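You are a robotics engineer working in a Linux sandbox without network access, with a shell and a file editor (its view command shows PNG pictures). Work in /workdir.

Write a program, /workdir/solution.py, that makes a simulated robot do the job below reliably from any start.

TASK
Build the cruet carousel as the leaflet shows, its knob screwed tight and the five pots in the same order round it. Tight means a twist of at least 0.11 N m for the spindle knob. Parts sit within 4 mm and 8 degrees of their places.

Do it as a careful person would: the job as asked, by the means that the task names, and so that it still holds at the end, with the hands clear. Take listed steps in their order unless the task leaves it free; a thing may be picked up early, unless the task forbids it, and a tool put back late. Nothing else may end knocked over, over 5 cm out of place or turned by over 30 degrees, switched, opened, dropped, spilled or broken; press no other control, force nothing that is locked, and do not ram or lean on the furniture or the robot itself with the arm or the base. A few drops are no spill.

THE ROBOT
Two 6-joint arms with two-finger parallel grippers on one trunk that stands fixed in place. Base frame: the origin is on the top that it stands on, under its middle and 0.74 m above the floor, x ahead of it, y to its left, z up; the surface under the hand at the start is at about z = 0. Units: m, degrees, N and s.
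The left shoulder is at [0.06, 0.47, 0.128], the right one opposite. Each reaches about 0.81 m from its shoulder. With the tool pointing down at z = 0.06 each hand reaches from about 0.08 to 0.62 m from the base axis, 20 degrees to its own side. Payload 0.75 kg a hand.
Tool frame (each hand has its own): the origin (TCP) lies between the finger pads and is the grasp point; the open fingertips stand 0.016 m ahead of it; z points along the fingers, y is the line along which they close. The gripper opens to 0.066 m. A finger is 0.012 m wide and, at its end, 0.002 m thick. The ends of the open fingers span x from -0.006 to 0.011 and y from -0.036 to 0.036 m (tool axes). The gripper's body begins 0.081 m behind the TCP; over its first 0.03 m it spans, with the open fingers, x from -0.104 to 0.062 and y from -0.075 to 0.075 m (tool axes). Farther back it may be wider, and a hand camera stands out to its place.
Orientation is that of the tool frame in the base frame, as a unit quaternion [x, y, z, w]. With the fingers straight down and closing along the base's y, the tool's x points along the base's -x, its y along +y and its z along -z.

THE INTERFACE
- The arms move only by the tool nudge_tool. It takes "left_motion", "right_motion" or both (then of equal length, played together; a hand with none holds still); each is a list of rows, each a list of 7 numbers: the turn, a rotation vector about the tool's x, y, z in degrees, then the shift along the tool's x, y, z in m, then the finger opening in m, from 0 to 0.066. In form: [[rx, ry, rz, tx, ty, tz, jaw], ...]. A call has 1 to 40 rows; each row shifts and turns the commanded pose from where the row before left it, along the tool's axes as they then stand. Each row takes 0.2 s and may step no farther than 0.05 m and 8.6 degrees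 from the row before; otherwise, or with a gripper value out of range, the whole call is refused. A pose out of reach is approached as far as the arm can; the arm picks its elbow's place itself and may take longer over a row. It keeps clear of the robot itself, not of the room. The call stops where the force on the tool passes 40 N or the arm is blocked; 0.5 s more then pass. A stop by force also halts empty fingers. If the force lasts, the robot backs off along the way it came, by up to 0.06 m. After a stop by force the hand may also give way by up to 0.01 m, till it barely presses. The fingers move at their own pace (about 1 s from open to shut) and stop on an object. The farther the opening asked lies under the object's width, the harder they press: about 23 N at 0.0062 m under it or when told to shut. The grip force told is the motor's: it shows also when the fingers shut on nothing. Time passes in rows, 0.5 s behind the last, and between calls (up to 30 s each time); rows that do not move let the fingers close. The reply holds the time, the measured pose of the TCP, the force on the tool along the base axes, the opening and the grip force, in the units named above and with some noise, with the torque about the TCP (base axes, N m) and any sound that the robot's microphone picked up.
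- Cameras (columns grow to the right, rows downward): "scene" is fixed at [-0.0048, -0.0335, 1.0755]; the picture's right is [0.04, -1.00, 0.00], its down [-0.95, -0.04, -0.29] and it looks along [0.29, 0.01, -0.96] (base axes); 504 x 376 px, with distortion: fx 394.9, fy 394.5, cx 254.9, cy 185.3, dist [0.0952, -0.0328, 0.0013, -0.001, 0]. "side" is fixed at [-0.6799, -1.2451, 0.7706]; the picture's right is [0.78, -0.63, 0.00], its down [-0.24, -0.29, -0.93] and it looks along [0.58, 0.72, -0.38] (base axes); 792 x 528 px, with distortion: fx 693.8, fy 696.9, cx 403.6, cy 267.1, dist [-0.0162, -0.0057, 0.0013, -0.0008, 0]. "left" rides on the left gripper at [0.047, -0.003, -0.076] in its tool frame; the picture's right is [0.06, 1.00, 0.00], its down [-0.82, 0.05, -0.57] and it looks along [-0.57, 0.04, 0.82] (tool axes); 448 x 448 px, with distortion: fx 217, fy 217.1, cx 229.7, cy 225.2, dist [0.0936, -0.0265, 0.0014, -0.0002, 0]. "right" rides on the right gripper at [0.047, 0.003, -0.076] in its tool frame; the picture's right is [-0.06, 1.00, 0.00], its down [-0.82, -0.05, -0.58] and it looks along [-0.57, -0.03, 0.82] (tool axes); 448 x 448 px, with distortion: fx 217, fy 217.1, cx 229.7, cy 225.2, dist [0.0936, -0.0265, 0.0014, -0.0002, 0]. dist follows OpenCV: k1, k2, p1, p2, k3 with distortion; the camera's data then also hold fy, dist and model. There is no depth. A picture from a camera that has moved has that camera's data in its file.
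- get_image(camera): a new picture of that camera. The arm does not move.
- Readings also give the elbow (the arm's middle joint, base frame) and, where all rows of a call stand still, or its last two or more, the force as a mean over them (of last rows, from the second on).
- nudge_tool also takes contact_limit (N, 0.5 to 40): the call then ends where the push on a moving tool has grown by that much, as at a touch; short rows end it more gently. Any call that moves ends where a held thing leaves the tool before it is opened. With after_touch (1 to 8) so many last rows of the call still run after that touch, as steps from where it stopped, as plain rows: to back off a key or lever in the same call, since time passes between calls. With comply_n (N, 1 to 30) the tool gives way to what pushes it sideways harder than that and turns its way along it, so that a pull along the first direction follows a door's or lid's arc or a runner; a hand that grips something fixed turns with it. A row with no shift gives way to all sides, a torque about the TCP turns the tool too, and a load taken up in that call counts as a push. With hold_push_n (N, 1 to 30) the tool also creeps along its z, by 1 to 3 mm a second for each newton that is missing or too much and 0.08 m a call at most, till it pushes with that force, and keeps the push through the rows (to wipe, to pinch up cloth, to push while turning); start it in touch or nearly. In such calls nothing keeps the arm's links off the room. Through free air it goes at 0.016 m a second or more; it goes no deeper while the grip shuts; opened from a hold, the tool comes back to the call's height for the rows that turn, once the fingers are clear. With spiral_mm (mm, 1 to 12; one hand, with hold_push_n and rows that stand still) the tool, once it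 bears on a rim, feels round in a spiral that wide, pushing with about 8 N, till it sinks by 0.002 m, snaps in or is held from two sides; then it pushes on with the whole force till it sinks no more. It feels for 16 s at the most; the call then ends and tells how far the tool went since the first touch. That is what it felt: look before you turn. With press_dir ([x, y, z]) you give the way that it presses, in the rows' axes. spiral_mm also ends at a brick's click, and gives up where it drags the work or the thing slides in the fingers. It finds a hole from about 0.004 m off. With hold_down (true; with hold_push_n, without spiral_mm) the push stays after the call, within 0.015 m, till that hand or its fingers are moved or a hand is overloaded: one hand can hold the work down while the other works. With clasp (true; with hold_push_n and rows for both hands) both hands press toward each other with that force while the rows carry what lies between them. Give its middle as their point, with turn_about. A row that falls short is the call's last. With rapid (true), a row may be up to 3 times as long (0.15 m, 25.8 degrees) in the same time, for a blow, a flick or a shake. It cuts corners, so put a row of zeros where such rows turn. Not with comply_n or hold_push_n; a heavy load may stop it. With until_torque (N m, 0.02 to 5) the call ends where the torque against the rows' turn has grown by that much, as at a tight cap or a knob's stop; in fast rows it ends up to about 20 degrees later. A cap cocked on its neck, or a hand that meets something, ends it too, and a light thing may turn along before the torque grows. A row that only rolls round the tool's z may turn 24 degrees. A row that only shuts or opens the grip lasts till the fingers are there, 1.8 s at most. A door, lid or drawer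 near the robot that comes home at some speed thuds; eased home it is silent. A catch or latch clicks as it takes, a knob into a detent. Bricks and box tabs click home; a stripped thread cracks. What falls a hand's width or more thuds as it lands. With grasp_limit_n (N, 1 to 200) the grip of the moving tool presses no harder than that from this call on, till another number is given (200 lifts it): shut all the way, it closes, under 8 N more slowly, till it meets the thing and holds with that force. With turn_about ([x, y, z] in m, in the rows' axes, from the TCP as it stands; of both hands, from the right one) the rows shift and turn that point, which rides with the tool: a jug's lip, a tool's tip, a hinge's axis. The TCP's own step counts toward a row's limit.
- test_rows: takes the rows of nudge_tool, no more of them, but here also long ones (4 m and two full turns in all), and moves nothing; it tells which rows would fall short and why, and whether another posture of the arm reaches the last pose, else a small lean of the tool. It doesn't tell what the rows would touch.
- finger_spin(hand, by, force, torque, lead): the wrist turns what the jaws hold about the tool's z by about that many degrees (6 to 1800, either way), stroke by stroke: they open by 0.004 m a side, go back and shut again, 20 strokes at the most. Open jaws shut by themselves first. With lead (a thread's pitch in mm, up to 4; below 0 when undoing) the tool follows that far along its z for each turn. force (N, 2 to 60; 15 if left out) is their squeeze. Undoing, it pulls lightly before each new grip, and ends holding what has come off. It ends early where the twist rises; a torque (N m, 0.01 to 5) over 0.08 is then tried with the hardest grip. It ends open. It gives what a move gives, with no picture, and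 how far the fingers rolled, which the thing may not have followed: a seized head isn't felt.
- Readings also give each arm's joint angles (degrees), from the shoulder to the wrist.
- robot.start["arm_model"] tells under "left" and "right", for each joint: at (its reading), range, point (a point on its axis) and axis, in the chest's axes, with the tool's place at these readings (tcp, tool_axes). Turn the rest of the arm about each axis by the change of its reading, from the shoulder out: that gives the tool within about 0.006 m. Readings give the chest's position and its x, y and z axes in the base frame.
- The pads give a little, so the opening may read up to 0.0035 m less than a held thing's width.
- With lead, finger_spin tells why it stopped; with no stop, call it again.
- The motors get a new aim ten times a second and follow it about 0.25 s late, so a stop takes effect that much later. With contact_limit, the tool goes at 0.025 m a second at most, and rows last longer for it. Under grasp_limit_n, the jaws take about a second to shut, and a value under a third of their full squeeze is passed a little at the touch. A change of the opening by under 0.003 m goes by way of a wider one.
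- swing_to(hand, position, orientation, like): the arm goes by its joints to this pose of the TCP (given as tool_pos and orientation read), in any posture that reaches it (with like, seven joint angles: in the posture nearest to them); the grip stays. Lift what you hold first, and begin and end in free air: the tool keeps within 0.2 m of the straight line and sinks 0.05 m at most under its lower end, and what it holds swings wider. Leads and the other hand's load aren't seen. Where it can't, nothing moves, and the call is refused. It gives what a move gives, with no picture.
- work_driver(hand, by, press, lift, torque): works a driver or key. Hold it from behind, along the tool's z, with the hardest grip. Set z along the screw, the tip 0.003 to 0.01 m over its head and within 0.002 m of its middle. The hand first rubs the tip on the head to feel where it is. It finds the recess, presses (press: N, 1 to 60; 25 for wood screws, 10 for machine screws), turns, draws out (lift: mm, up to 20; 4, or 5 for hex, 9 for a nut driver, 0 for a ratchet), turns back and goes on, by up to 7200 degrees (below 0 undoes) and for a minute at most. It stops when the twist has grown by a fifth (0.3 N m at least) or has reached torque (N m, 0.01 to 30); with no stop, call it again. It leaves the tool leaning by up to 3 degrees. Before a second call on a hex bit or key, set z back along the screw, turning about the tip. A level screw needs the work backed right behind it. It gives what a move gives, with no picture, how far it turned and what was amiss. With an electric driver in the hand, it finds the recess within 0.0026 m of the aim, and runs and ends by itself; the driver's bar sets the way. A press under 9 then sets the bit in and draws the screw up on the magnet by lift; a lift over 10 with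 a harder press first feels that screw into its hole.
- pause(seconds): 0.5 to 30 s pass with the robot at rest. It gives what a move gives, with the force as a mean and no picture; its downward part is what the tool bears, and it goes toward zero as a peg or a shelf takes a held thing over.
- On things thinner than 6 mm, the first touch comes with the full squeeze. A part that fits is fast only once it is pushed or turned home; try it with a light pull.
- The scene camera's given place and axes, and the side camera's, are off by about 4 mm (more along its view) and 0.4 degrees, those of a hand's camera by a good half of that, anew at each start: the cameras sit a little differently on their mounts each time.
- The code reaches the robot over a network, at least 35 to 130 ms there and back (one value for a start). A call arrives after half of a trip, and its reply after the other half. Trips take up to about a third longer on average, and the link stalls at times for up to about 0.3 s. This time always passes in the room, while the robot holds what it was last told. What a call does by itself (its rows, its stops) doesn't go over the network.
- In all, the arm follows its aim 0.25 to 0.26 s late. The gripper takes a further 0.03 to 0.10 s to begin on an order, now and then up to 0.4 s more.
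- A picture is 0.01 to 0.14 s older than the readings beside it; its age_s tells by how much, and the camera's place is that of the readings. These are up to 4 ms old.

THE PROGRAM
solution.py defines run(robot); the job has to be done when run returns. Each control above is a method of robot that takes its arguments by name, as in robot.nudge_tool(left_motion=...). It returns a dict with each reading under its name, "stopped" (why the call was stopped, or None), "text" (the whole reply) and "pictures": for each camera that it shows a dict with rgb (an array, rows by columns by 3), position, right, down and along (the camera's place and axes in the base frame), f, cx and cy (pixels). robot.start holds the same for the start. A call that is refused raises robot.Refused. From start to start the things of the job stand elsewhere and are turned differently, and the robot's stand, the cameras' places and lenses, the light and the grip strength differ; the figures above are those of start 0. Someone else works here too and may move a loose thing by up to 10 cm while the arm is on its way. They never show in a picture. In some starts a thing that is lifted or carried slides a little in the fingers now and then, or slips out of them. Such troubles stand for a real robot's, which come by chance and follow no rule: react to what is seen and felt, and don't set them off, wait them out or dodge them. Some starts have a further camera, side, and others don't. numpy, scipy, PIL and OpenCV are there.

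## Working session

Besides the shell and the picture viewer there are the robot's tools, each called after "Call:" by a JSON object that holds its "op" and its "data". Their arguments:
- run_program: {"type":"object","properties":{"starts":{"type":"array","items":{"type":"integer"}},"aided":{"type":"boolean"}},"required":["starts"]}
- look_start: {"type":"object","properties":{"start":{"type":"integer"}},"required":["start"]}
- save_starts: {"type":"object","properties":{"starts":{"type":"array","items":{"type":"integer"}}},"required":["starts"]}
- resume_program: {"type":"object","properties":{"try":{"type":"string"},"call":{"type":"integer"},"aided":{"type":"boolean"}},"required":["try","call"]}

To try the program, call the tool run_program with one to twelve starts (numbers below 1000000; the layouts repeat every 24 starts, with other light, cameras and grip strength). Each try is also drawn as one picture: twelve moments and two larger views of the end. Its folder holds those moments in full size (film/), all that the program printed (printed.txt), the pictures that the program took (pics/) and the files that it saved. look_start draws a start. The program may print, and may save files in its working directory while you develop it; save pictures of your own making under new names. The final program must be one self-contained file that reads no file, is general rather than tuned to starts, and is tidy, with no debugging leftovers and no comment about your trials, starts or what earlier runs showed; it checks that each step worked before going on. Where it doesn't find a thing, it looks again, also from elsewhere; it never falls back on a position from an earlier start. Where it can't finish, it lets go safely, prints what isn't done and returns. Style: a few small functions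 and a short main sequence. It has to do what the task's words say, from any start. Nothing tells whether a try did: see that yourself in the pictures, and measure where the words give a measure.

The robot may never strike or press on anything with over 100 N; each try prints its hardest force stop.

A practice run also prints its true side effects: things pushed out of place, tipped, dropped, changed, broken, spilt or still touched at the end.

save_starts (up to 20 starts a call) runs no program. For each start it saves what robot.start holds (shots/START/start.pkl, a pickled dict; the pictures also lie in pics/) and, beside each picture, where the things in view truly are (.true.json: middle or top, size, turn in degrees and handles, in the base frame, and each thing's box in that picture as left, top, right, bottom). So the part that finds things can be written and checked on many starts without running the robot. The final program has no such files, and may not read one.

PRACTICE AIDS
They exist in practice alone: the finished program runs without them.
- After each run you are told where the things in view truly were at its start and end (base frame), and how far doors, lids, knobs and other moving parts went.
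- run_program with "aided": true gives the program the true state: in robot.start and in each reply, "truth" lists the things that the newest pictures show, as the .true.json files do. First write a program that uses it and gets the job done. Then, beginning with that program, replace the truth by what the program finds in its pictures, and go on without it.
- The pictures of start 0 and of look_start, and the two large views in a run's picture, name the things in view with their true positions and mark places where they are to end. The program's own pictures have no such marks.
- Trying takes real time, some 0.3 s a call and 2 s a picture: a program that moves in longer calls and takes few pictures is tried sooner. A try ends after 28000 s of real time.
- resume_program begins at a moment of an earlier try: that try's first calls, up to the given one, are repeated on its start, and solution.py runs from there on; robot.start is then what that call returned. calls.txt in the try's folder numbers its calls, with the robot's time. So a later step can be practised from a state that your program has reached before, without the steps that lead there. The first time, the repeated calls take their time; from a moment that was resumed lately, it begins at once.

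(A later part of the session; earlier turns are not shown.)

```bash
cd /workdir; cat src/e_see.py
```

```text
# ---------------------------------------------------------------- outlines in pictures (sizes in mm)

def lathe(*profile, count=40, x=0, y=0):
    """Corner points of a convex turned piece; the profile holds pairs of radius and height."""
    a = around(count)
    return np.vstack([np.stack([x + r * np.cos(a), y + r * np.sin(a), z + 0 * a], 1) for r, z in profile]) * MM


def prism(x0, x1, *section):
    return np.array([(x, y, z) for x in (x0, x1) for y, z in section]) * MM


def fork(x, foot, block_top, top):
    """A post with two prongs, as three convex pieces."""
    return [prism(x - 2.7, x + 2.7, (-7.3, foot), (7.3, foot), (7.3, block_top), (-7.3, block_top))] + [
        prism(x - 2.7, x + 2.7, (3.9 * s, block_top), (7.3 * s, block_top), (7.3 * s, top), (5.6 * s, top),
              (3.9 * s, top - 4.5)) for s in (-1, 1)]


@dataclass(eq=False)
class Layer:
    """Convex pieces whose joint outline shows as a fall (sign 1) or a rise (sign -1) of a cue toward the outside."""
    pieces: list
    cue: str
    sign: int = 1
    step: float = 2.5

    def contour(self, view, pose):
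        """Points on the outline and its tangents there, in the thing's frame."""
        points, tangents, owners, hulls = [], [], [], []
        for k, piece in enumerate(self.pieces):
            flat = (view.rays(apply(pose, piece)) * view.picture['f']).astype(np.float32)
            ring = cv2.convexHull(flat, returnPoints=False).ravel()
            hulls.append(flat[ring])
            sides = np.roll(piece[ring], -1, 0) - piece[ring]
            run = np.r_[0, np.cumsum(norm(np.roll(flat[ring], -1, 0) - flat[ring], axis=1))]
            at = np.interp(np.arange(self.step / 2, run[-1], self.step), run, np.arange(len(run)))
            i = np.minimum(at.astype(int), len(ring) - 1)
            points.append(piece[ring][i] + sides[i] * (at - i)[:, None])
            tangents.append(sides[i])
            owners.append(np.full(len(i), k))
        points, tangents, owners = map(np.concatenate, (points, tangents, owners))
        outside = view.rays(apply(pose, points)) * view.picture['f'] + 1.5 * view.normals(pose, points, tangents)
        keep = np.ones(len(points), bool)
        for k, hull in enumerate(hulls):
            near = np.flatnonzero(np.all((outside > hull.min(0)) & (outside < hull.max(0)), 1) & (owners != k))
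            sides, offsets = np.roll(hull, -1, 0) - hull, outside[near, None] - hull
            keep[near[np.all(sides[:, 0] * offsets[..., 1] >= sides[:, 1] * offsets[..., 0], 1)]] = False
        return points[keep], tangents[keep]


class Turned:
    """A turned part, given by the corners (radius, height, whether it shows as a rim) of its profile from the foot up."""
    cue, sign = 'any', 1

    def __init__(self, *corners):
        corners = np.array(corners, float)
        self.profile, self.rims = corners[:, :2] * MM, corners[corners[:, 2] > 0, :2] * MM
        closed = np.vstack([(-9, corners[0, 1]), corners[:, :2], (-9, corners[-1, 1])])
        section = cv2.fillPoly(np.zeros((560, 160), np.uint8), [np.round((closed + (0, 20)) * 4).astype(np.int32)], 1)
        self.section = cv2.erode(section, np.ones((5, 5)))

    def contour(self, view, pose):
        """Points on the visible rims and flanks and their tangents, in the part's frame."""
        eye = (inv(pose) @ view.pose)[:3, 3]
        step = 2 * norm(eye) / view.picture['f']
        lines = [np.array([r + 0 * a, a, z + 0 * a, 0 * a, 1 + 0 * a, 0 * a])
                 for r, z in self.rims for a in [around(max(6, int(2 * np.pi * r / step)))]]
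        for (r, z), (dr, dz) in zip(self.profile, np.diff(self.profile, axis=0)):
            offset, span = r * dz + dr * (eye[Z] - z), dz * norm(eye[:2])
            if dz > 0 and abs(offset) < span:
                count = int(np.hypot(dr, dz) * norm(eye[:2]) / norm(eye) / step)
                t = (np.arange(count) + 0.5) / max(count, 1)
                for a in np.arctan2(eye[Y], eye[X]) + np.arccos(offset / span) * np.array([-1, 1]):
                    lines.append(np.array([r + t * dr, a + 0 * t, z + t * dz, dr + 0 * t, 0 * t, dz + 0 * t]))
        r, a, z, dr, da, dz = np.hstack(lines)
        points = np.stack([r * np.cos(a), r * np.sin(a), z], 1)
        tangents = np.stack([dr * np.cos(a) - r * da * np.sin(a), dr * np.sin(a) + r * da * np.cos(a), dz], 1)
        toward = (eye - points) / norm(eye - points, axis=1, keepdims=True)
        x, y, z = np.moveaxis(points + np.geomspace(1, 90, 24)[:, None, None] * MM * toward, -1, 0) / MM
        hidden = sample(self.section, np.stack([np.hypot(x, y), z + 20], -1) * 4, order=0).any(0)
        return points[~hidden], tangents[~hidden]


CRUET_SHAPE = Turned((22.7, 0.5, 1), (22.9, 51, 1), (12, 68, 0), (12, 76, 0), (13.5, 76, 0), (13.4, 84, 1), (10, 86, 0))
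SHAKER_SHAPE = Turned((22.7, 0.5, 1), (22.9, 49.5, 1), (19.6, 55, 1), (19.3, 61.5, 1), (12, 63.5, 0), (0, 64, 0))
SHAPES = {
    'vinegar': CRUET_SHAPE, 'soy': CRUET_SHAPE, 'salt': SHAKER_SHAPE, 'pepper': SHAKER_SHAPE,
    'chilli': Turned((22.7, 0.5, 1), (23, 46, 1), (20, 46, 1), (20, 4, 0)),
    'lid': Turned((19, 0, 0), (19, 5, 0), (23.5, 5, 1), (23.4, 8, 1), (5, 13, 0), (5, 18, 0), (7.3, 20, 0), (7.3, 26, 1)),
    'knob': Turned((10.7, 0, 1), (10.7, 14, 0), (14.8, 15, 1), (14.8, 26, 1), (12.6, 28, 1)),
    'roller': Turned((2.4, -14.8, 1), (2.4, -6, 0), (11.2, -5.8, 1), (12, -4.5, 0),
                     (12, 4.5, 0), (11.2, 5.8, 1), (2.4, 6, 0), (2.4, 14.8, 1)),
}
RING_PLACES = RING_RADIUS * np.c_[np.cos(around(5)), np.sin(around(5))]
FORKS = Layer([apply(rot(Z, a), piece) for a in around(6) for x in (64.3, 84.4) for piece in fork(x, 17.6, 29.2, 39.15)],
              'brass', step=2)
DISC = Layer([lathe((100, 0), (100, 15.3), (97.7, 17.6), count=120)], 'green', step=4)
SPINDLE = Layer([lathe((5.85, 17.6), (5.85, 92), count=16), lathe((2.8, 92), (2.8, 102), count=16)], 'any', step=3)
PLATE = Layer([lathe((110, 0), (110, 6), count=120)], 'wood', step=4)
RINGS = Layer([lathe((27.7, 12), x=x, y=y) for x, y in RING_PLACES], 'light', step=3)
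RING_HOLES = Layer([lathe((25.2, 12), x=x, y=y) for x, y in RING_PLACES], 'light', -1, step=3)
PLATTER = [PLATE, RINGS, RING_HOLES]
FINGER_HULL = np.array([(x, y, z) for z, thick, xs in [(17, 3, (1, 11)), (0, 10, (-7, 13)), (-20, 18, (-18, 16)),
                                                       (-45, 24, (-29, 27))] for x in xs for y in (-1, thick)]) * MM


def camera_pose(picture):
    pose = shift(*picture['position'])
    pose[:3, :3] = Rotation.from_matrix(np.c_[picture['right'], picture['down'], picture['along']]).as_matrix()
    return pose


class View:
    """A picture with the camera's pose and a mask of the pixels that nothing known hides."""

    def __init__(self, picture, pose):
        self.picture, self.pose = picture, pose
        self.rgb = cv2.GaussianBlur(picture['rgb'].astype(np.float32), (0, 0), 0.6)
        self.free = np.pad(np.ones(np.subtract(self.rgb.shape[:2], 2), np.uint8), 1)

    def copy(self):
        twin = copy(self)
        twin.free = self.free.copy()
        return twin

    def rays(self, points):
        local = (points - self.pose[:3, 3]) @ self.pose[:3, :3]
        return np.clip(local[..., :2] / np.maximum(local[..., 2:], 0.005), -3, 3)

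    def pixels(self, points):
        return self.through_lens(self.rays(points))

    def through_lens(self, rays):
        (x, y), p = np.moveaxis(rays, -1, 0), self.picture
        k1, k2, p1, p2, k3 = p.get('dist', np.zeros(5))
        r2 = np.minimum(x * x + y * y, 2.2)
        scale = 1 + r2 * (k1 + r2 * (k2 + r2 * k3))
        return np.stack([p['f'] * (x * scale + 2 * p1 * x * y + p2 * (r2 + 2 * x * x)) + p['cx'],
                         p.get('fy', p['f']) * (y * scale + p1 * (r2 + 2 * y * y) + 2 * p2 * x * y) + p['cy']], -1)

    def normals(self, pose, points, tangents):
        along = self.pixels(apply(pose, points + 1e-3 * tangents)) - self.pixels(apply(pose, points))
        return along[:, ::-1] * (1, -1) / (norm(along, axis=1, keepdims=True) + 1e-12)

    def hide(self, points, margin=2):
        """Masks the pixels of a convex body, cut off behind and beside the camera."""
        local = (points - self.pose[:3, 3]) @ self.pose[:3, :3]
        ahead, behind = local[local[:, Z] > 0.01], local[local[:, Z] <= 0.01, None]
        cuts = ahead + (behind - ahead) * ((ahead[:, 2:] - 0.01) / (ahead - behind)[..., 2:])
        local = np.vstack([ahead, cuts.reshape(-1, 3)])
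        if len(local):
            area, flat = cv2.intersectConvexConvex(cv2.convexHull(np.float32(1000 * local[:, :2] / local[:, 2:])), FIELD)
            if area > 0:
                hull = cv2.convexHull(np.round(self.through_lens(flat / 1000)).astype(np.int32))
                cv2.fillConvexPoly(self.free, hull, 0)
                cv2.polylines(self.free, [hull], True, 0, 2 * margin + 1)

    def hide_solids(self, solids, margin=1):
        for solid in solids:
            self.hide(corners(solid), margin)

    def hide_balls(self, centres, radii):
        depths = (centres - self.pose[:3, 3]) @ self.pose[:3, Z]
        for pixel, size in zip(self.pixels(centres)[depths > 0.1], (radii / depths)[depths > 0.1]):
            cv2.circle(self.free, tuple(pixel.astype(int).tolist()), int(size * self.picture['f']) + 3, 0, -1)

    def shows(self, pixels):
        return sample(self.free, pixels, order=0, mode='constant') > 0

    def share_of(self, thing):
        """How much of a small part's outline is in view and near enough to be made out."""
        if norm(thing.middle - self.pose[:3, 3]) > 0.45:
            return 0
        points, _ = SHAPES[thing.kind].contour(self, thing.pose)
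        return self.shows(self.pixels(apply(thing.pose, points))).mean()

    def disproves(self, thing):
        """Whether the part's place is in plain view from close above and shows nothing like it."""
        sight = self.pose[:3, 3] - thing.middle
        return (norm(sight) < 0.3 and sight[Z] > 0.8 * norm(sight) and self.share_of(thing) > 0.9
                and search(self, SHAPES[thing.kind], thing.pose[None], 0.008)[0] < 0.25)

    @cached_property
    def cues(self):
        r, g, b = np.moveaxis(self.rgb, -1, 0)
        total = r + g + b + 30
        return {'any': np.log(self.rgb + 20), 'brass': 3 * (r - b) / total, 'green': 8 * (g - r) / total,
                'teal': np.minimum(4 * (g - r) / total, 0.2) - np.log(g + 20) / 2,
                'light': np.log(g + 20), 'blue': np.log(b + 20), 'wood': 5 * (r - 2 * g + b) / total}

    @cached_property
    def grain(self):
        """For each pixel the doubled direction of its edge as a complex number, up to 1 in size for a clear edge."""
        smooth = cv2.GaussianBlur(self.cues['any'], (0, 0), 0.6)
        slope = np.gradient(smooth, axis=1) + 1j * np.gradient(smooth, axis=0)
        return np.complex64(np.sum(slope ** 2, -1) / (np.sum(np.abs(slope) ** 2, -1) + GRAIN ** 2))


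GRAIN = 0.035
FIELD = 1100 * np.float32([(1, 1), (-1, 1), (-1, -1), (1, -1)])     # no camera sees farther aside, in mm at 1 m


def sample(image, pixels, order=1, mode='nearest'):
    return map_coordinates(image, [pixels[..., 1], pixels[..., 0]], order=order, mode=mode)


def outline(view, layer, pose):
    """The visible points of the layer's outline in the thing's frame, their pixels and the normals there."""
    points, tangents = layer.contour(view, pose)
    pixels, normals = view.pixels(apply(pose, points)), view.normals(pose, points, tangents)
    keep = view.shows(pixels - 2 * normals) & view.shows(pixels + 2 * normals)
    return points[keep], pixels[keep], normals[keep]


def edges(view, layer, pose, reach):
    """For each outline point the strongest edge within reach pixels along its normal."""
    points, pixels, normals = outline(view, layer, pose)
    span = np.arange(-reach - 1.5, reach + 1.51, 0.5)
    probes = pixels[:, None] + span[:, None] * normals[:, None]
    cue = view.cues[layer.cue if reach > 2 or layer.cue == 'light' else 'any']
    slopes = np.array([gaussian_filter1d(sample(plane, probes), 1.5, axis=1, order=1)
                       for plane in np.moveaxis(np.atleast_3d(cue), -1, 0)])
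    strength = (norm(slopes, axis=0) if cue.ndim == 3 else -layer.sign * slopes[0]) * view.shows(probes)
    i = np.argmax((strength * np.exp(-0.35 * (span / reach) ** 2))[:, 3:-3], 1) + 3
    a, b, c = (strength[np.arange(len(i)), i + d] for d in (-1, 0, 1))
    offsets = span[i] + 0.5 * np.clip(0.5 * (a - c) / np.minimum(a - 2 * b + c, -1e-9), -1, 1)
    return points, pixels + normals * offsets[:, None], normals, np.clip((b - 0.01) / 0.06, 0, 1)


@dataclass
class Fit:
    pose: np.ndarray
    support: float          # the share of the visible outline that lies on an edge
    count: int              # how many outline points were visible
    information: np.ndarray

    @property
    def good(self):
        return self.support > 0.5 and self.count > 40


def fit(view, layers, prior, doubt, reaches, start=None, axes=np.eye(3)):
    """Moves the layers' outline onto the picture's edges; doubt is that of the prior's turn and shift along the axes."""
    frame = np.kron(np.eye(2), axes)
    stiffness = frame @ np.diag(np.asarray(doubt) ** -2.0) @ frame.T
    pose, trials = prior if start is None else start, np.vstack([np.zeros(6), 1e-5 * np.eye(6)])
    for reach in reaches:
        points, found, normals, weights = map(np.concatenate, zip(*(edges(view, layer, pose, reach) for layer in layers)))
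        for _ in range(4):
            misses = np.sum((view.pixels(apply(moved(pose, trials), points)) - found) * normals, -1)
            slope, miss = (misses[1:] - misses[0]) / 1e-5, misses[0]
            scale = max(0.6, reach / 4)
            weighted = slope * weights / (1 + (miss / scale) ** 2) / (2 * scale) ** 2
            information = weighted @ slope.T
            pose = moved(pose, -np.linalg.solve(information + stiffness,
                                                weighted @ miss + stiffness @ difference(pose, prior)))
    support = np.sum((np.abs(miss) < 1) & (weights > 0.15)) / max(len(miss), 1)
    return Fit(pose, support, len(miss), information)


def best_fit(view, layers, prior, doubt, reaches, starts):
    """The fit from the first start, unless another does clearly better."""
    fits = [fit(view, layers, prior, doubt, reaches, start) for start in starts]
    return max(fits, key=lambda found: found.support + 0.04 * (found is fits[0]))


def search(view, shape, poses, reach, axes=np.eye(3)[:2]):
    """Shifts each pose along the two axes by up to reach. Gives the one whose outline runs best with the picture's edges."""
    stride = 1.5 * norm((poses[0] - view.pose)[:3, 3]) / view.picture['f']
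    span = np.arange(-int(reach / stride), int(reach / stride) + 1) * stride
    shifts = np.array([pair for pair in product(span, span) if np.hypot(*pair) <= reach])
    best = -1, poses[0]
    for pose in poses:
        points, tangents = shape.contour(view, pose)
        pixels = view.pixels(apply(pose, points) + np.vstack([np.zeros(3), axes * MM])[:, None])
        pixels = pixels[0] + np.tensordot(shifts / MM, pixels[1:] - pixels[0], 1)
        u, v = np.moveaxis(np.clip(pixels + 0.5, 0, np.subtract(view.free.shape[::-1], 1)).astype(int), -1, 0)
        shown = view.free[v, u]
        agreement = (view.grain[v, u] * shown @ (view.normals(pose, points, tangents) @ (1, -1j)) ** 2).real
        score = agreement / np.maximum(shown.sum(1), 0.85 * len(points))
        best = max(best, (score.max(), shift(*shifts[np.argmax(score)] @ axes) @ pose), key=lambda pair: pair[0])
    return best


def agreement(view, shape, pose):
    return search(view, shape, pose[None], 0)[0]


def best_of(view, poses, cue, inside, outside):
    """Of the poses, the one at which the cue is highest on the inside points and lowest on the outside points."""
    means = []
    for points in (inside, outside):
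        pixels = view.pixels(apply(poses, points))
        shown = view.shows(pixels)
        means.append((np.sum(sample(cue, pixels) * shown, 1), shown.sum(1)))
    (high, n), (low, m) = means
    score = (high / np.maximum(n, 1) - low / np.maximum(m, 1)) * np.sqrt(np.minimum(n / len(inside), m / len(outside)))
    return poses[np.argmax(score)], score.max()


def grid_about(pose, half, step):
    span = np.arange(-half, half + step / 2, step)
    return shift(*np.reshape(np.meshgrid(span, span), (2, -1))) @ pose


def fit_base(view, guess, tilt=0.5 * DEG, height=2 * MM, half=0.012):
    """The base near the guess; its turn is the one nearest to the guess's."""
    unturned, doubt = ([tilt, tilt, turn, 0.05, 0.05, height] for turn in (1e-3, 1))
    pose, _ = best_of(view, grid_about(guess, half, 0.004), view.cues['green'], lathe((92, 17.6)), lathe((108, 4)))
    pose = fit(view, [DISC], guess, unturned, (12, 8, 5), pose).pose
    posts = np.vstack([lathe((r, z), count=6) for r in (64.3, 84.4) for z in (24, 30)])
    on, off = (apply(rot(Z, np.array(turns) * DEG), posts).reshape(-1, 3) for turns in ((-3.5, 0, 3.5), (-10, 10)))
    shiny = cv2.GaussianBlur(view.cues['brass'] + view.cues['light'] / 2, (0, 0), 2)
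    turned, _ = best_of(view, pose @ rot(Z, np.arange(-30, 30) * DEG), shiny, on, off)
    pose = best_fit(view, [DISC, FORKS], guess, doubt, (8, 6, 4, 3), [pose, turned]).pose
    return fit(view, [DISC, FORKS, SPINDLE], guess, doubt, (3, 2, 2), pose)


def fit_platter(view, guess, tilt=0.5 * DEG, height=2 * MM, half=0.012):
    """The platter near the guess; its turn is the one nearest to the guess's."""
    unturned, doubt = ([tilt, tilt, turn, 0.05, 0.05, height] for turn in (1e-3, 1))
    pose, _ = best_of(view, grid_about(guess, half, 0.004), view.cues['wood'], lathe((106, 6)), lathe((116, 0)))
    pose = fit(view, [PLATE], guess, unturned, (10, 6), pose).pose
    on, off = (np.vstack([lathe((r, 12), count=24, x=x, y=y) for x, y in RING_PLACES]) for r in (26.5, 20))
    blurred = cv2.GaussianBlur(view.cues['light'], (0, 0), 2)
    turned, _ = best_of(view, pose @ rot(Z, np.arange(-36, 36) * DEG), blurred, on, off)
    return best_fit(view, PLATTER, guess, doubt, (8, 6, 4, 3, 2, 2), [guess, pose, turned])


FITTERS = {'base': fit_base, 'platter': fit_platter}


# ---------------------------------------------------------------- the hands' cameras

def camera_of(side, read, camera, errors):
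    """Where a hand's camera truly is, given the readings and the place that they tell for it."""
    mounted = inv(tool_at(SHOULDER[side], read)) @ camera
    return tool_at(SHOULDER[side] + errors[14:], true_joints(read, errors)) @ moved(mounted, errors[8:14])


def look(arm):
    """A new picture of the hand's camera, with the fingers masked."""
    picture = arm.robot.get_image(camera=arm.side)['pictures'][arm.side]
    view = View(picture, camera_of(arm.side, arm.read, camera_pose(picture), arm.errors))
    opening, margin = (arm.width + 8 * MM, 0) if arm.held else (arm.width, 2)
    for side in (1, -1):
        view.hide(apply(arm.tool, (FINGER_HULL + (0, opening / 2, 0)) * (1, side, 1)), margin)
    return view


def calibrate(arm, base, sightings):
    """Takes on the errors of the arm's readings that explain these sightings of the level base; False if none do."""
    def misses(x):
        pose = base.pose @ rot(Z, x[-1])
        seen = [weight @ difference(camera_of(arm.side, read, camera, x[:-1]) @ relative, pose)
                for read, camera, relative, weight in sightings]
        return np.concatenate(seen + [x / np.r_[ERROR_DOUBT, 1.5 * DEG]])

    solution = least_squares(misses, np.r_[arm.errors, 0], x_scale=0.01)
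    note('cal', np.abs(solution.fun[:-len(solution.x)]).max(), np.abs(solution.fun[-len(solution.x):]).max(), solution.x[:11] / DEG, solution.x[11:17] / DEG * 1000 * DEG)
    if np.abs(solution.fun).max() < 4:
        arm.errors, arm.sightings = solution.x[:-1], sightings
    return arm.sightings is sightings
```

```bash
cd /workdir; cat src/f_find.py
```

```text
# ---------------------------------------------------------------- finding the big things from above

CELL = 3 * MM
TABLE = np.stack(np.meshgrid(np.arange(-0.12, 0.78, CELL), np.arange(-0.6, 0.68, CELL), 0.0, indexing='ij'), -1)[:, :, 0]
TABLE_SIZE = np.array([0.85, 1.2])
TRAYS = 'roller tray', 'platter tray'


def frame(length, width, z=0, count=6):
    """Points round a rectangle."""
    corners = np.array([(1, 1, 0), (-1, 1, 0), (-1, -1, 0), (1, -1, 0)]) * (length / 2, width / 2, 0) + (0, 0, z)
    return np.linspace(corners, np.roll(corners, -1, 0), count, endpoint=False).reshape(-1, 3) * MM


def sheet(margin):
    """Points round the leaflet's face."""
    return apply(rot(Y, -62 * DEG) @ shift(151 * MM), frame(297 + 2 * margin, 420 + 2 * margin))


TRAY_RIM = Layer([np.vstack([lathe((12, 0), (12, 12), count=16, x=x, y=y) for x in (-153, 153) for y in (-128, 128)])],
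                 'brass', step=6)
CRADLE_POSTS = Layer([apply(shift(x * MM, y * MM) @ rot(Z, np.pi / 2), piece) for x, y in CRADLES for piece in fork(0, 5, 16, 26)],
                     'light', -1)
FORK_POSTS = [block(21.5, 14.6, z - 2.7, z + 2.7, 3.25) for z in (-10, 10)]      # in the frame of their roller
CRADLE_TOPS = np.c_[CRADLES, np.full(len(CRADLES), 16)] * MM


def anywhere(view, cue, inside, outside, turns=(0,), away_from=(), by=0.24):
    """The pose on the table at which the cue is highest on the inside points against the outside points."""
    places = TABLE[40:-30:5, 30:-30:5].reshape(-1, 3)
    for pose in away_from:
        places = places[norm(places - pose[:3, 3], axis=1) > by]
    cue = cv2.GaussianBlur(cue, (0, 0), 1.5)
    return max((best_of(view, shift(*places.T) @ rot(Z, turn * DEG), cue, inside, outside) for turn in turns),
               key=lambda pair: pair[1])[0]


def fit_flat(view, layers, guess, reaches):
    return fit(view, layers, guess, [1e-4, 1e-4, 5 * DEG, 0.02, 0.02, 1e-4], reaches)


def find_leaflet(view):
    table = np.median(sample(view.cues['light'], view.pixels(TABLE[60:-60:9, 60:-60:9])))
    poses = [anywhere(view, cue, sheet(-12), sheet(18), range(-30, 31, 6))
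             for cue in (np.clip(view.cues['light'] - table, -0.05, 0.25), view.cues['blue'])]
    return max((fit_flat(view, [Layer([sheet(0)], 'blue', step=4)], pose, (8, 5, 3)) for pose in poses),
               key=lambda found: found.support).pose


def find_edge(view, axis, least):
    """Where along the axis the light table ends before a darker wall; the least value if that does not show."""
    line = np.linspace((0, -0.45, 0), (0, 0.55, 0), 80) if axis == X else np.linspace((0.15, 0, 0), (0.7, 0, 0), 80)
    outward = np.eye(3)[axis]
    poses = shift(*np.outer(outward, least + np.arange(-0.03, 0.15, CELL)))
    pose, score = best_of(view, poses, view.cues['light'], line - 5 * MM * outward, line + 5 * MM * outward)
    return pose[axis, 3] if score > 0.1 else least


def find_trays(view):
    """The poses of the tray with the cradles and of the other one."""
    poses = []
    for _ in TRAYS:
        pose = anywhere(view, view.cues['brass'], frame(300, 250, 5), frame(360, 310), range(-90, 90, 9), poses)
        poses.append(fit_flat(view, [TRAY_RIM], pose, (10, 6, 3)).pose)
    ways = np.array([pose @ rot(Z, turn) for pose in poses for turn in around(2)])
    dark = -cv2.erode(view.cues['light'], np.ones((5, 5)))
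    pose, _ = best_of(view, ways, dark, CRADLE_TOPS, np.vstack([CRADLE_TOPS + (side, 0, 0) for side in (-0.03, 0.03)]))
    return pose, max(poses, key=lambda other: apart(other, pose))


def find_disc(view, kind, height):
    """The pose of the base or the platter, anywhere at that height; None if it does not show."""
    cue, radius, top = ('teal', 100, 17.6) if kind == 'base' else ('wood', 110, 6)
    inside, outside = lathe((radius - 9, top), (radius / 2, top), count=16), lathe((radius + 13, 0))
    tried = []
    for _ in range(6):
        tried.append(anywhere(view, view.cues[cue], inside + height * UP, outside + height * UP, away_from=tried, by=0.04))
        found = FITTERS[kind](view, shift(z=height) @ tried[-1], half=0.016)
        if found.good:
            return level(found.pose, height)
    return None


# ---------------------------------------------------------------- finding the small parts with a hand's camera

@dataclass
class Paint:
    """How a part stands out: by a sum of log red, green and blue beyond a least value, on a band round its axis (mm)."""
    weights: tuple
    least: float
    contrast: float
    radius: float
    height: float
    sure: float = 0.5               # the score from which its outline is believed
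    blue: tuple = (-0.35, 0.4)      # the range of its log blue over green
    tries: int = 2                  # how many spots in a picture are tested for it


PAINTS = {
    'vinegar': Paint((0, 1, -1), 0.65, 0.1, 18, 58, blue=(-9, -0.35)),
    'soy': Paint((-0.3, 0, 1.3), -9, 0.22, 18, 58, sure=0.45),
    'salt': Paint((-1, 0, 1), 0.22, 0.06, 21.3, 52, blue=(0.18, 9)),
    'pepper': Paint((-0.7, 1, -0.3), 0.08, 0.012, 21.3, 52, blue=(-0.4, 0.18)),
    'chilli': Paint((1, -1.5, 0.5), 0.3, 0.1, 21, 45, sure=0.55),
    'lid': Paint((1, -1.5, 0.5), 0.3, 0.1, 17, 10, sure=0.55),
    'knob': Paint((-0.4, -0.6, 0), 0.1, 0.12, 14, 27, sure=0.62, tries=8),
    'roller': Paint((-0.3, 0, 1.3), -9, 0.16, 12, 0, sure=0.33, tries=6),
}


def floor_at(world, points):
    """The height of whatever a loose part would rest on there."""
    height = np.zeros(points.shape[:-1])
    for thing in world.all(*TRAYS, 'base', 'platter'):
        pose, size = thing.solids[0]
        top = pose[Z, 3] + size[3] - (6 * MM if thing.kind == 'platter' else 0)
        inside = distance((pose, size), points * (1, 1, 0) + pose[Z, 3] * UP) < 0
        height = np.where(inside, np.maximum(height, top), height)
    return height


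def on_table(world, points, margin):
    return np.all(np.abs(points[..., :2] - world.corner + TABLE_SIZE / 2) < TABLE_SIZE / 2 - margin, -1)


def tint(view, floor):
    """The picture's log colours less those of the bare table."""
    inner = np.s_[40:-50:5, 50:-50:5]
    bare = view.pixels(TABLE[inner][floor[inner] == 0])
    u, v = bare[view.shows(bare)].astype(int).T
    colours = view.cues['any']
    return colours - np.median(colours[v, u] if len(u) > 20 else colours[view.free > 0], 0)


def spots(world, view, paint, cue, floor):
    """The places on the table at which the cue stands out most as a spot of the paint's size."""
    lift = max(paint.height - 8, 16) * MM * UP
    points = TABLE + floor[..., None] * UP + lift
    near = (np.abs(TABLE - view.pose[:3, 3]).max(-1) < 0.45) & on_table(world, TABLE, 0.01)
    rings = apply(world.one('platter').pose, np.vstack([lathe((26.5, 11), x=x, y=y) for x, y in RING_PLACES]))
    view = view.copy()
    view.hide_balls(rings, np.zeros(len(rings)))
    pixels = np.full(floor.shape + (2,), -1, np.float32)
    pixels[near] = view.pixels(points[near])
    shown = cv2.remap(view.free, pixels, None, cv2.INTER_NEAREST) & (norm(points - view.pose[:3, 3], axis=-1) < 0.45)
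    cue = cv2.dilate(np.where(shown, cv2.remap(cue, pixels, None, cv2.INTER_LINEAR), -9), np.ones((3, 3))) * shown
    share, total = (cv2.GaussianBlur(np.float32(a), (0, 0), 0.5 * paint.radius * MM / CELL) for a in (shown, cue))
    mean = np.where(share > 0.4, total / np.maximum(share, 0.4), -9)
    i, j = np.nonzero(shown & (share > 0.6))
    steps = np.round(lathe((1.8 * paint.radius + 4, 0), count=8)[:, :2] / CELL).astype(int)
    ring = np.sort([mean[(i + di) % mean.shape[0], (j + dj) % mean.shape[1]] for di, dj in steps], 0)
    contrast = np.zeros_like(mean)
    contrast[i, j] = (mean[i, j] - ring[-2]) * (ring[-4] > -9)
    peaks = (contrast > paint.contrast) & (contrast == cv2.dilate(contrast, np.ones((11, 11))))
    return list((points[peaks] - lift)[np.argsort(-contrast[peaks])[:paint.tries]])


def stands_out(view, paint, colours, cue, pose, by):
    """Whether the upper, near side of the part's band has the right hue and so much more of the cue than the floor round it."""
    toward = pose[:3, :3].T @ ((view.pose - pose)[:3, 3] + 0.3 * UP)
    side = pose @ rot(Z, np.arctan2(toward[Y], toward[X]) + np.linspace(-0.7, 0.7, 9))
    radius, height = (23, 30) if paint.height > 30 and pose[Z, Z] < 0.7 else (paint.radius, paint.height)     # a lying pot
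    band = view.pixels(apply(side, np.array([[radius, 0, height]]) * MM)[:, 0])
    ring = view.pixels(apply(pose, height * MM * UP[None]) + lathe((1.8 * radius + 4, 0), count=20))
    ring = ring[view.shows(ring)]
    return (len(ring) > 3 and paint.blue[0] < np.median(sample(colours[..., 2] - colours[..., 1], band)) < paint.blue[1]
            and np.median(sample(cue, band)) - np.percentile(sample(cue, ring), 80) > by * paint.contrast)


def resting_poses(kind):
    """The ways in which a part rests over the origin, in groups, the usual one first."""
    if kind == 'roller':
        return [shift(z=12 * MM) @ rot(Z, around(15) / 2) @ rot(Y, np.pi / 2),
                shift(z=12 * MM) @ rot(Z, around(24)) @ rot(Y, 46 * DEG)]
    if kind in POTS:
        length = SHAPES[kind].profile[-1, 1]
        return [np.eye(4)[None], shift(z=23 * MM) @ rot(Z, around(24)) @ rot(Y, np.pi / 2) @ shift(z=-length / 2)]
    return [np.eye(4)[None]]


def match(view, kind, place, reach, known=None):
    """The score and the pose of the part that best fits the picture near the place on the floor; a known pose is favoured."""
    shape, best = SHAPES[kind], (-1, None)
    groups = [(-0.04 * rank, shift(*place) @ poses) for rank, poses in enumerate(resting_poses(kind))]
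    if kind == 'roller' and known is not None:
        groups.insert(0, (0.03, shift(*place + 12 * MM * UP - known[:3, 3]) @ known[None]))
    elif known is not None and known[Z, Z] < 0.99:
        groups.insert(0, (0.03, known[None]))
    for bonus, poses in groups:
        if best[0] < PAINTS[kind].sure + (0.3 if len(groups) > 2 else 0.05):
            _, pose = search(view, shape, poses, reach)
            tilt, height = (6 * DEG, 3 * MM) if kind in POTS and pose[Z, Z] < 0.7 else (0.3 * DEG, 1 * MM)
            pose = fit(view, [shape], pose, [tilt, tilt, 10 * DEG, 0.01, 0.01, height], (4, 2, 1.5)).pose
            best = max(best, (agreement(view, shape, pose) + bonus, pose), key=lambda pair: pair[0])
    return best


def track_trays(world, view):
    for tray in world.all(*TRAYS):
        layers, pose = [TRAY_RIM], tray.pose
        if tray.kind == 'roller tray' and view.shows(view.pixels(apply(pose, CRADLE_TOPS))).sum() > 3:
            beside = np.vstack([CRADLE_TOPS + (side, 0, 0) for side in (-0.016, 0.016)])
            pose, _ = best_of(view, grid_about(pose, 0.015, 0.002), -view.cues['light'], CRADLE_TOPS, beside)
            layers.append(CRADLE_POSTS)
        if apart(pose, view.pose) < 0.3:
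            found = fit(view, layers, tray.pose, [1e-4, 1e-4, 1 * DEG, 5 * MM, 5 * MM, 1e-4], (8 // len(layers), 3, 3), pose)
            if found.count > 40 and found.support > 0.5:
                tray.pose = found.pose


def footing(world, thing):
    """The place under a known part: on the floor, or higher for one that was put on a fork, the stud or the pot."""
    height = floor_at(world, thing.middle)
    if thing.kind == 'roller' and min(apart(seat.pose, thing.pose) for seat in fork_seats(world.one('base'))) < 0.012:
        height = max(height, thing.middle[Z] - 12 * MM)
    elif thing.kind in ('knob', 'lid') and thing.pose[Z, 3] > 0.08:
        height = thing.pose[Z, 3]
    return np.r_[thing.middle[:2], height]


def overlap(a, b):
    radii = [SOLIDS[thing.kind][0][1][2] for thing in (a, b)]
    return norm((a.middle - b.middle)[:2]) < 0.7 * sum(radii)


def fixtures(world):
    """The solids, other than loose parts, that rise above the floors."""
    base, platter = world.one('base'), world.one('platter')
    solids = world.one('roller tray').solids[len(TRAY):] + platter.solids[platter.fitted:]
    if not platter.fitted:
        bare = [seat for seat in fork_seats(base) if all(apart(seat.pose, other.pose) > 0.025 for other in world.loose('roller'))]
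        solids += base.solids[1:2] + [solid for seat in bare for solid in placed(seat.pose, FORK_POSTS)]
    shown = [thing for thing in world.all(*PAINTS) if thing.fitted and not (thing.kind == 'roller' and platter.fitted)]
    return solids + [solid for thing in shown for solid in thing.solids]


def cleared(world, view):
    """A copy of the view with all masked that would be taken for a loose part."""
    view = view.copy()
    view.hide(apply(world.one('leaflet').pose, np.vstack([sheet(5), sheet(5) * (1.4, 1, 0)])))
    view.hide_solids(world.stand, 3)
    view.hide_solids(fixtures(world))
    return view


def sight_of(world, view, thing):
    """A copy of the view with only that masked which stands between the camera and the thing."""
    points = np.vstack([corners(solid) for solid in thing.solids])
    rays = np.linspace(points, view.pose[:3, 3], 40)[1:24]
    parts = [solid for other in world.loose(*PAINTS) if not overlap(other, thing) for solid in other.solids]
    view = view.copy()
    view.hide_solids([solid for solid in world.stand + world.one('leaflet').solids + fixtures(world) + parts
                      if distance(solid, rays).min() < 0])
    return view


def candidates(world, whole, view, kind, colours, floor, trusted):
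    """Parts of that kind where some are known to lie or the colours suggest one: score, score needed, part, whether known."""
    paint, found = PAINTS[kind], []
    cue = np.maximum(colours @ np.float32(paint.weights), paint.least)

    def test(sight, place, reach, known=None):
        steady = sight is not view
        need, (score, pose) = paint.sure - 0.1 * steady, match(sight, kind, place, reach, known and known.pose)
        by = 0.4 if known is None or score < paint.sure + 0.05 else -2
        if score > need and (steady and known is trusted or stands_out(sight, paint, colours, cue, pose, by)):
            found.append((score, need, Thing(kind, pose), steady))
            return True
        return False

    for thing in world.loose(kind):
        if whole.share_of(thing) > 0.7:
            sight, place = sight_of(world, whole, thing), footing(world, thing)
            if sight.share_of(thing) > 0.7 and not test(sight, place, 0.014, thing) and norm(place - view.pose[:3, 3]) < 0.25:
                test(view, place, 0.04, thing)
    for place in spots(world, view, paint, cue, floor) if kind == 'roller' or not found else []:
        if all(norm((place - entry[2].middle)[:2]) > 0.02 for entry in found):
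            test(view, place, 0.012 if kind == 'roller' else 0.03)
    return found


def scan(world, whole, trusted=None):
    """Brings the loose parts up to date from a hand's view, the big ones first. Gives those that it shows.

    The trusted part has just been made out, so its outline will do, whatever the hand's shadow does to its colour.
    """
    track_trays(world, whole)
    view, floor, seen = cleared(world, whole), floor_at(world, TABLE), []
    colours = tint(view, floor)
    for group in (POTS + ('lid',), ('roller', 'knob')):
        kinds = [kind for kind in group if world.wanted(kind)]
        found = [entry for kind in kinds for entry in candidates(world, whole, view, kind, colours, floor, trusted)]
        for _, need, new, steady in sorted(found, key=lambda entry: entry[1] - entry[0]):
            others = seen + [thing for thing in world.all(new.kind) if thing.fitted]
            if (not any(overlap(new, other) for other in others)
                    and agreement(sight_of(world, whole, new) if steady else view, SHAPES[new.kind], new.pose) > need):
                seen.append(world.record(new))
                view.hide_solids(new.solids)
        for thing in world.loose(*kinds):
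            if thing not in seen and (any(overlap(thing, other) for other in seen) or view.disproves(thing)):
                world.things.remove(thing)
        view.hide_solids([solid for thing in world.loose(*kinds) for solid in thing.solids])
    return seen
```

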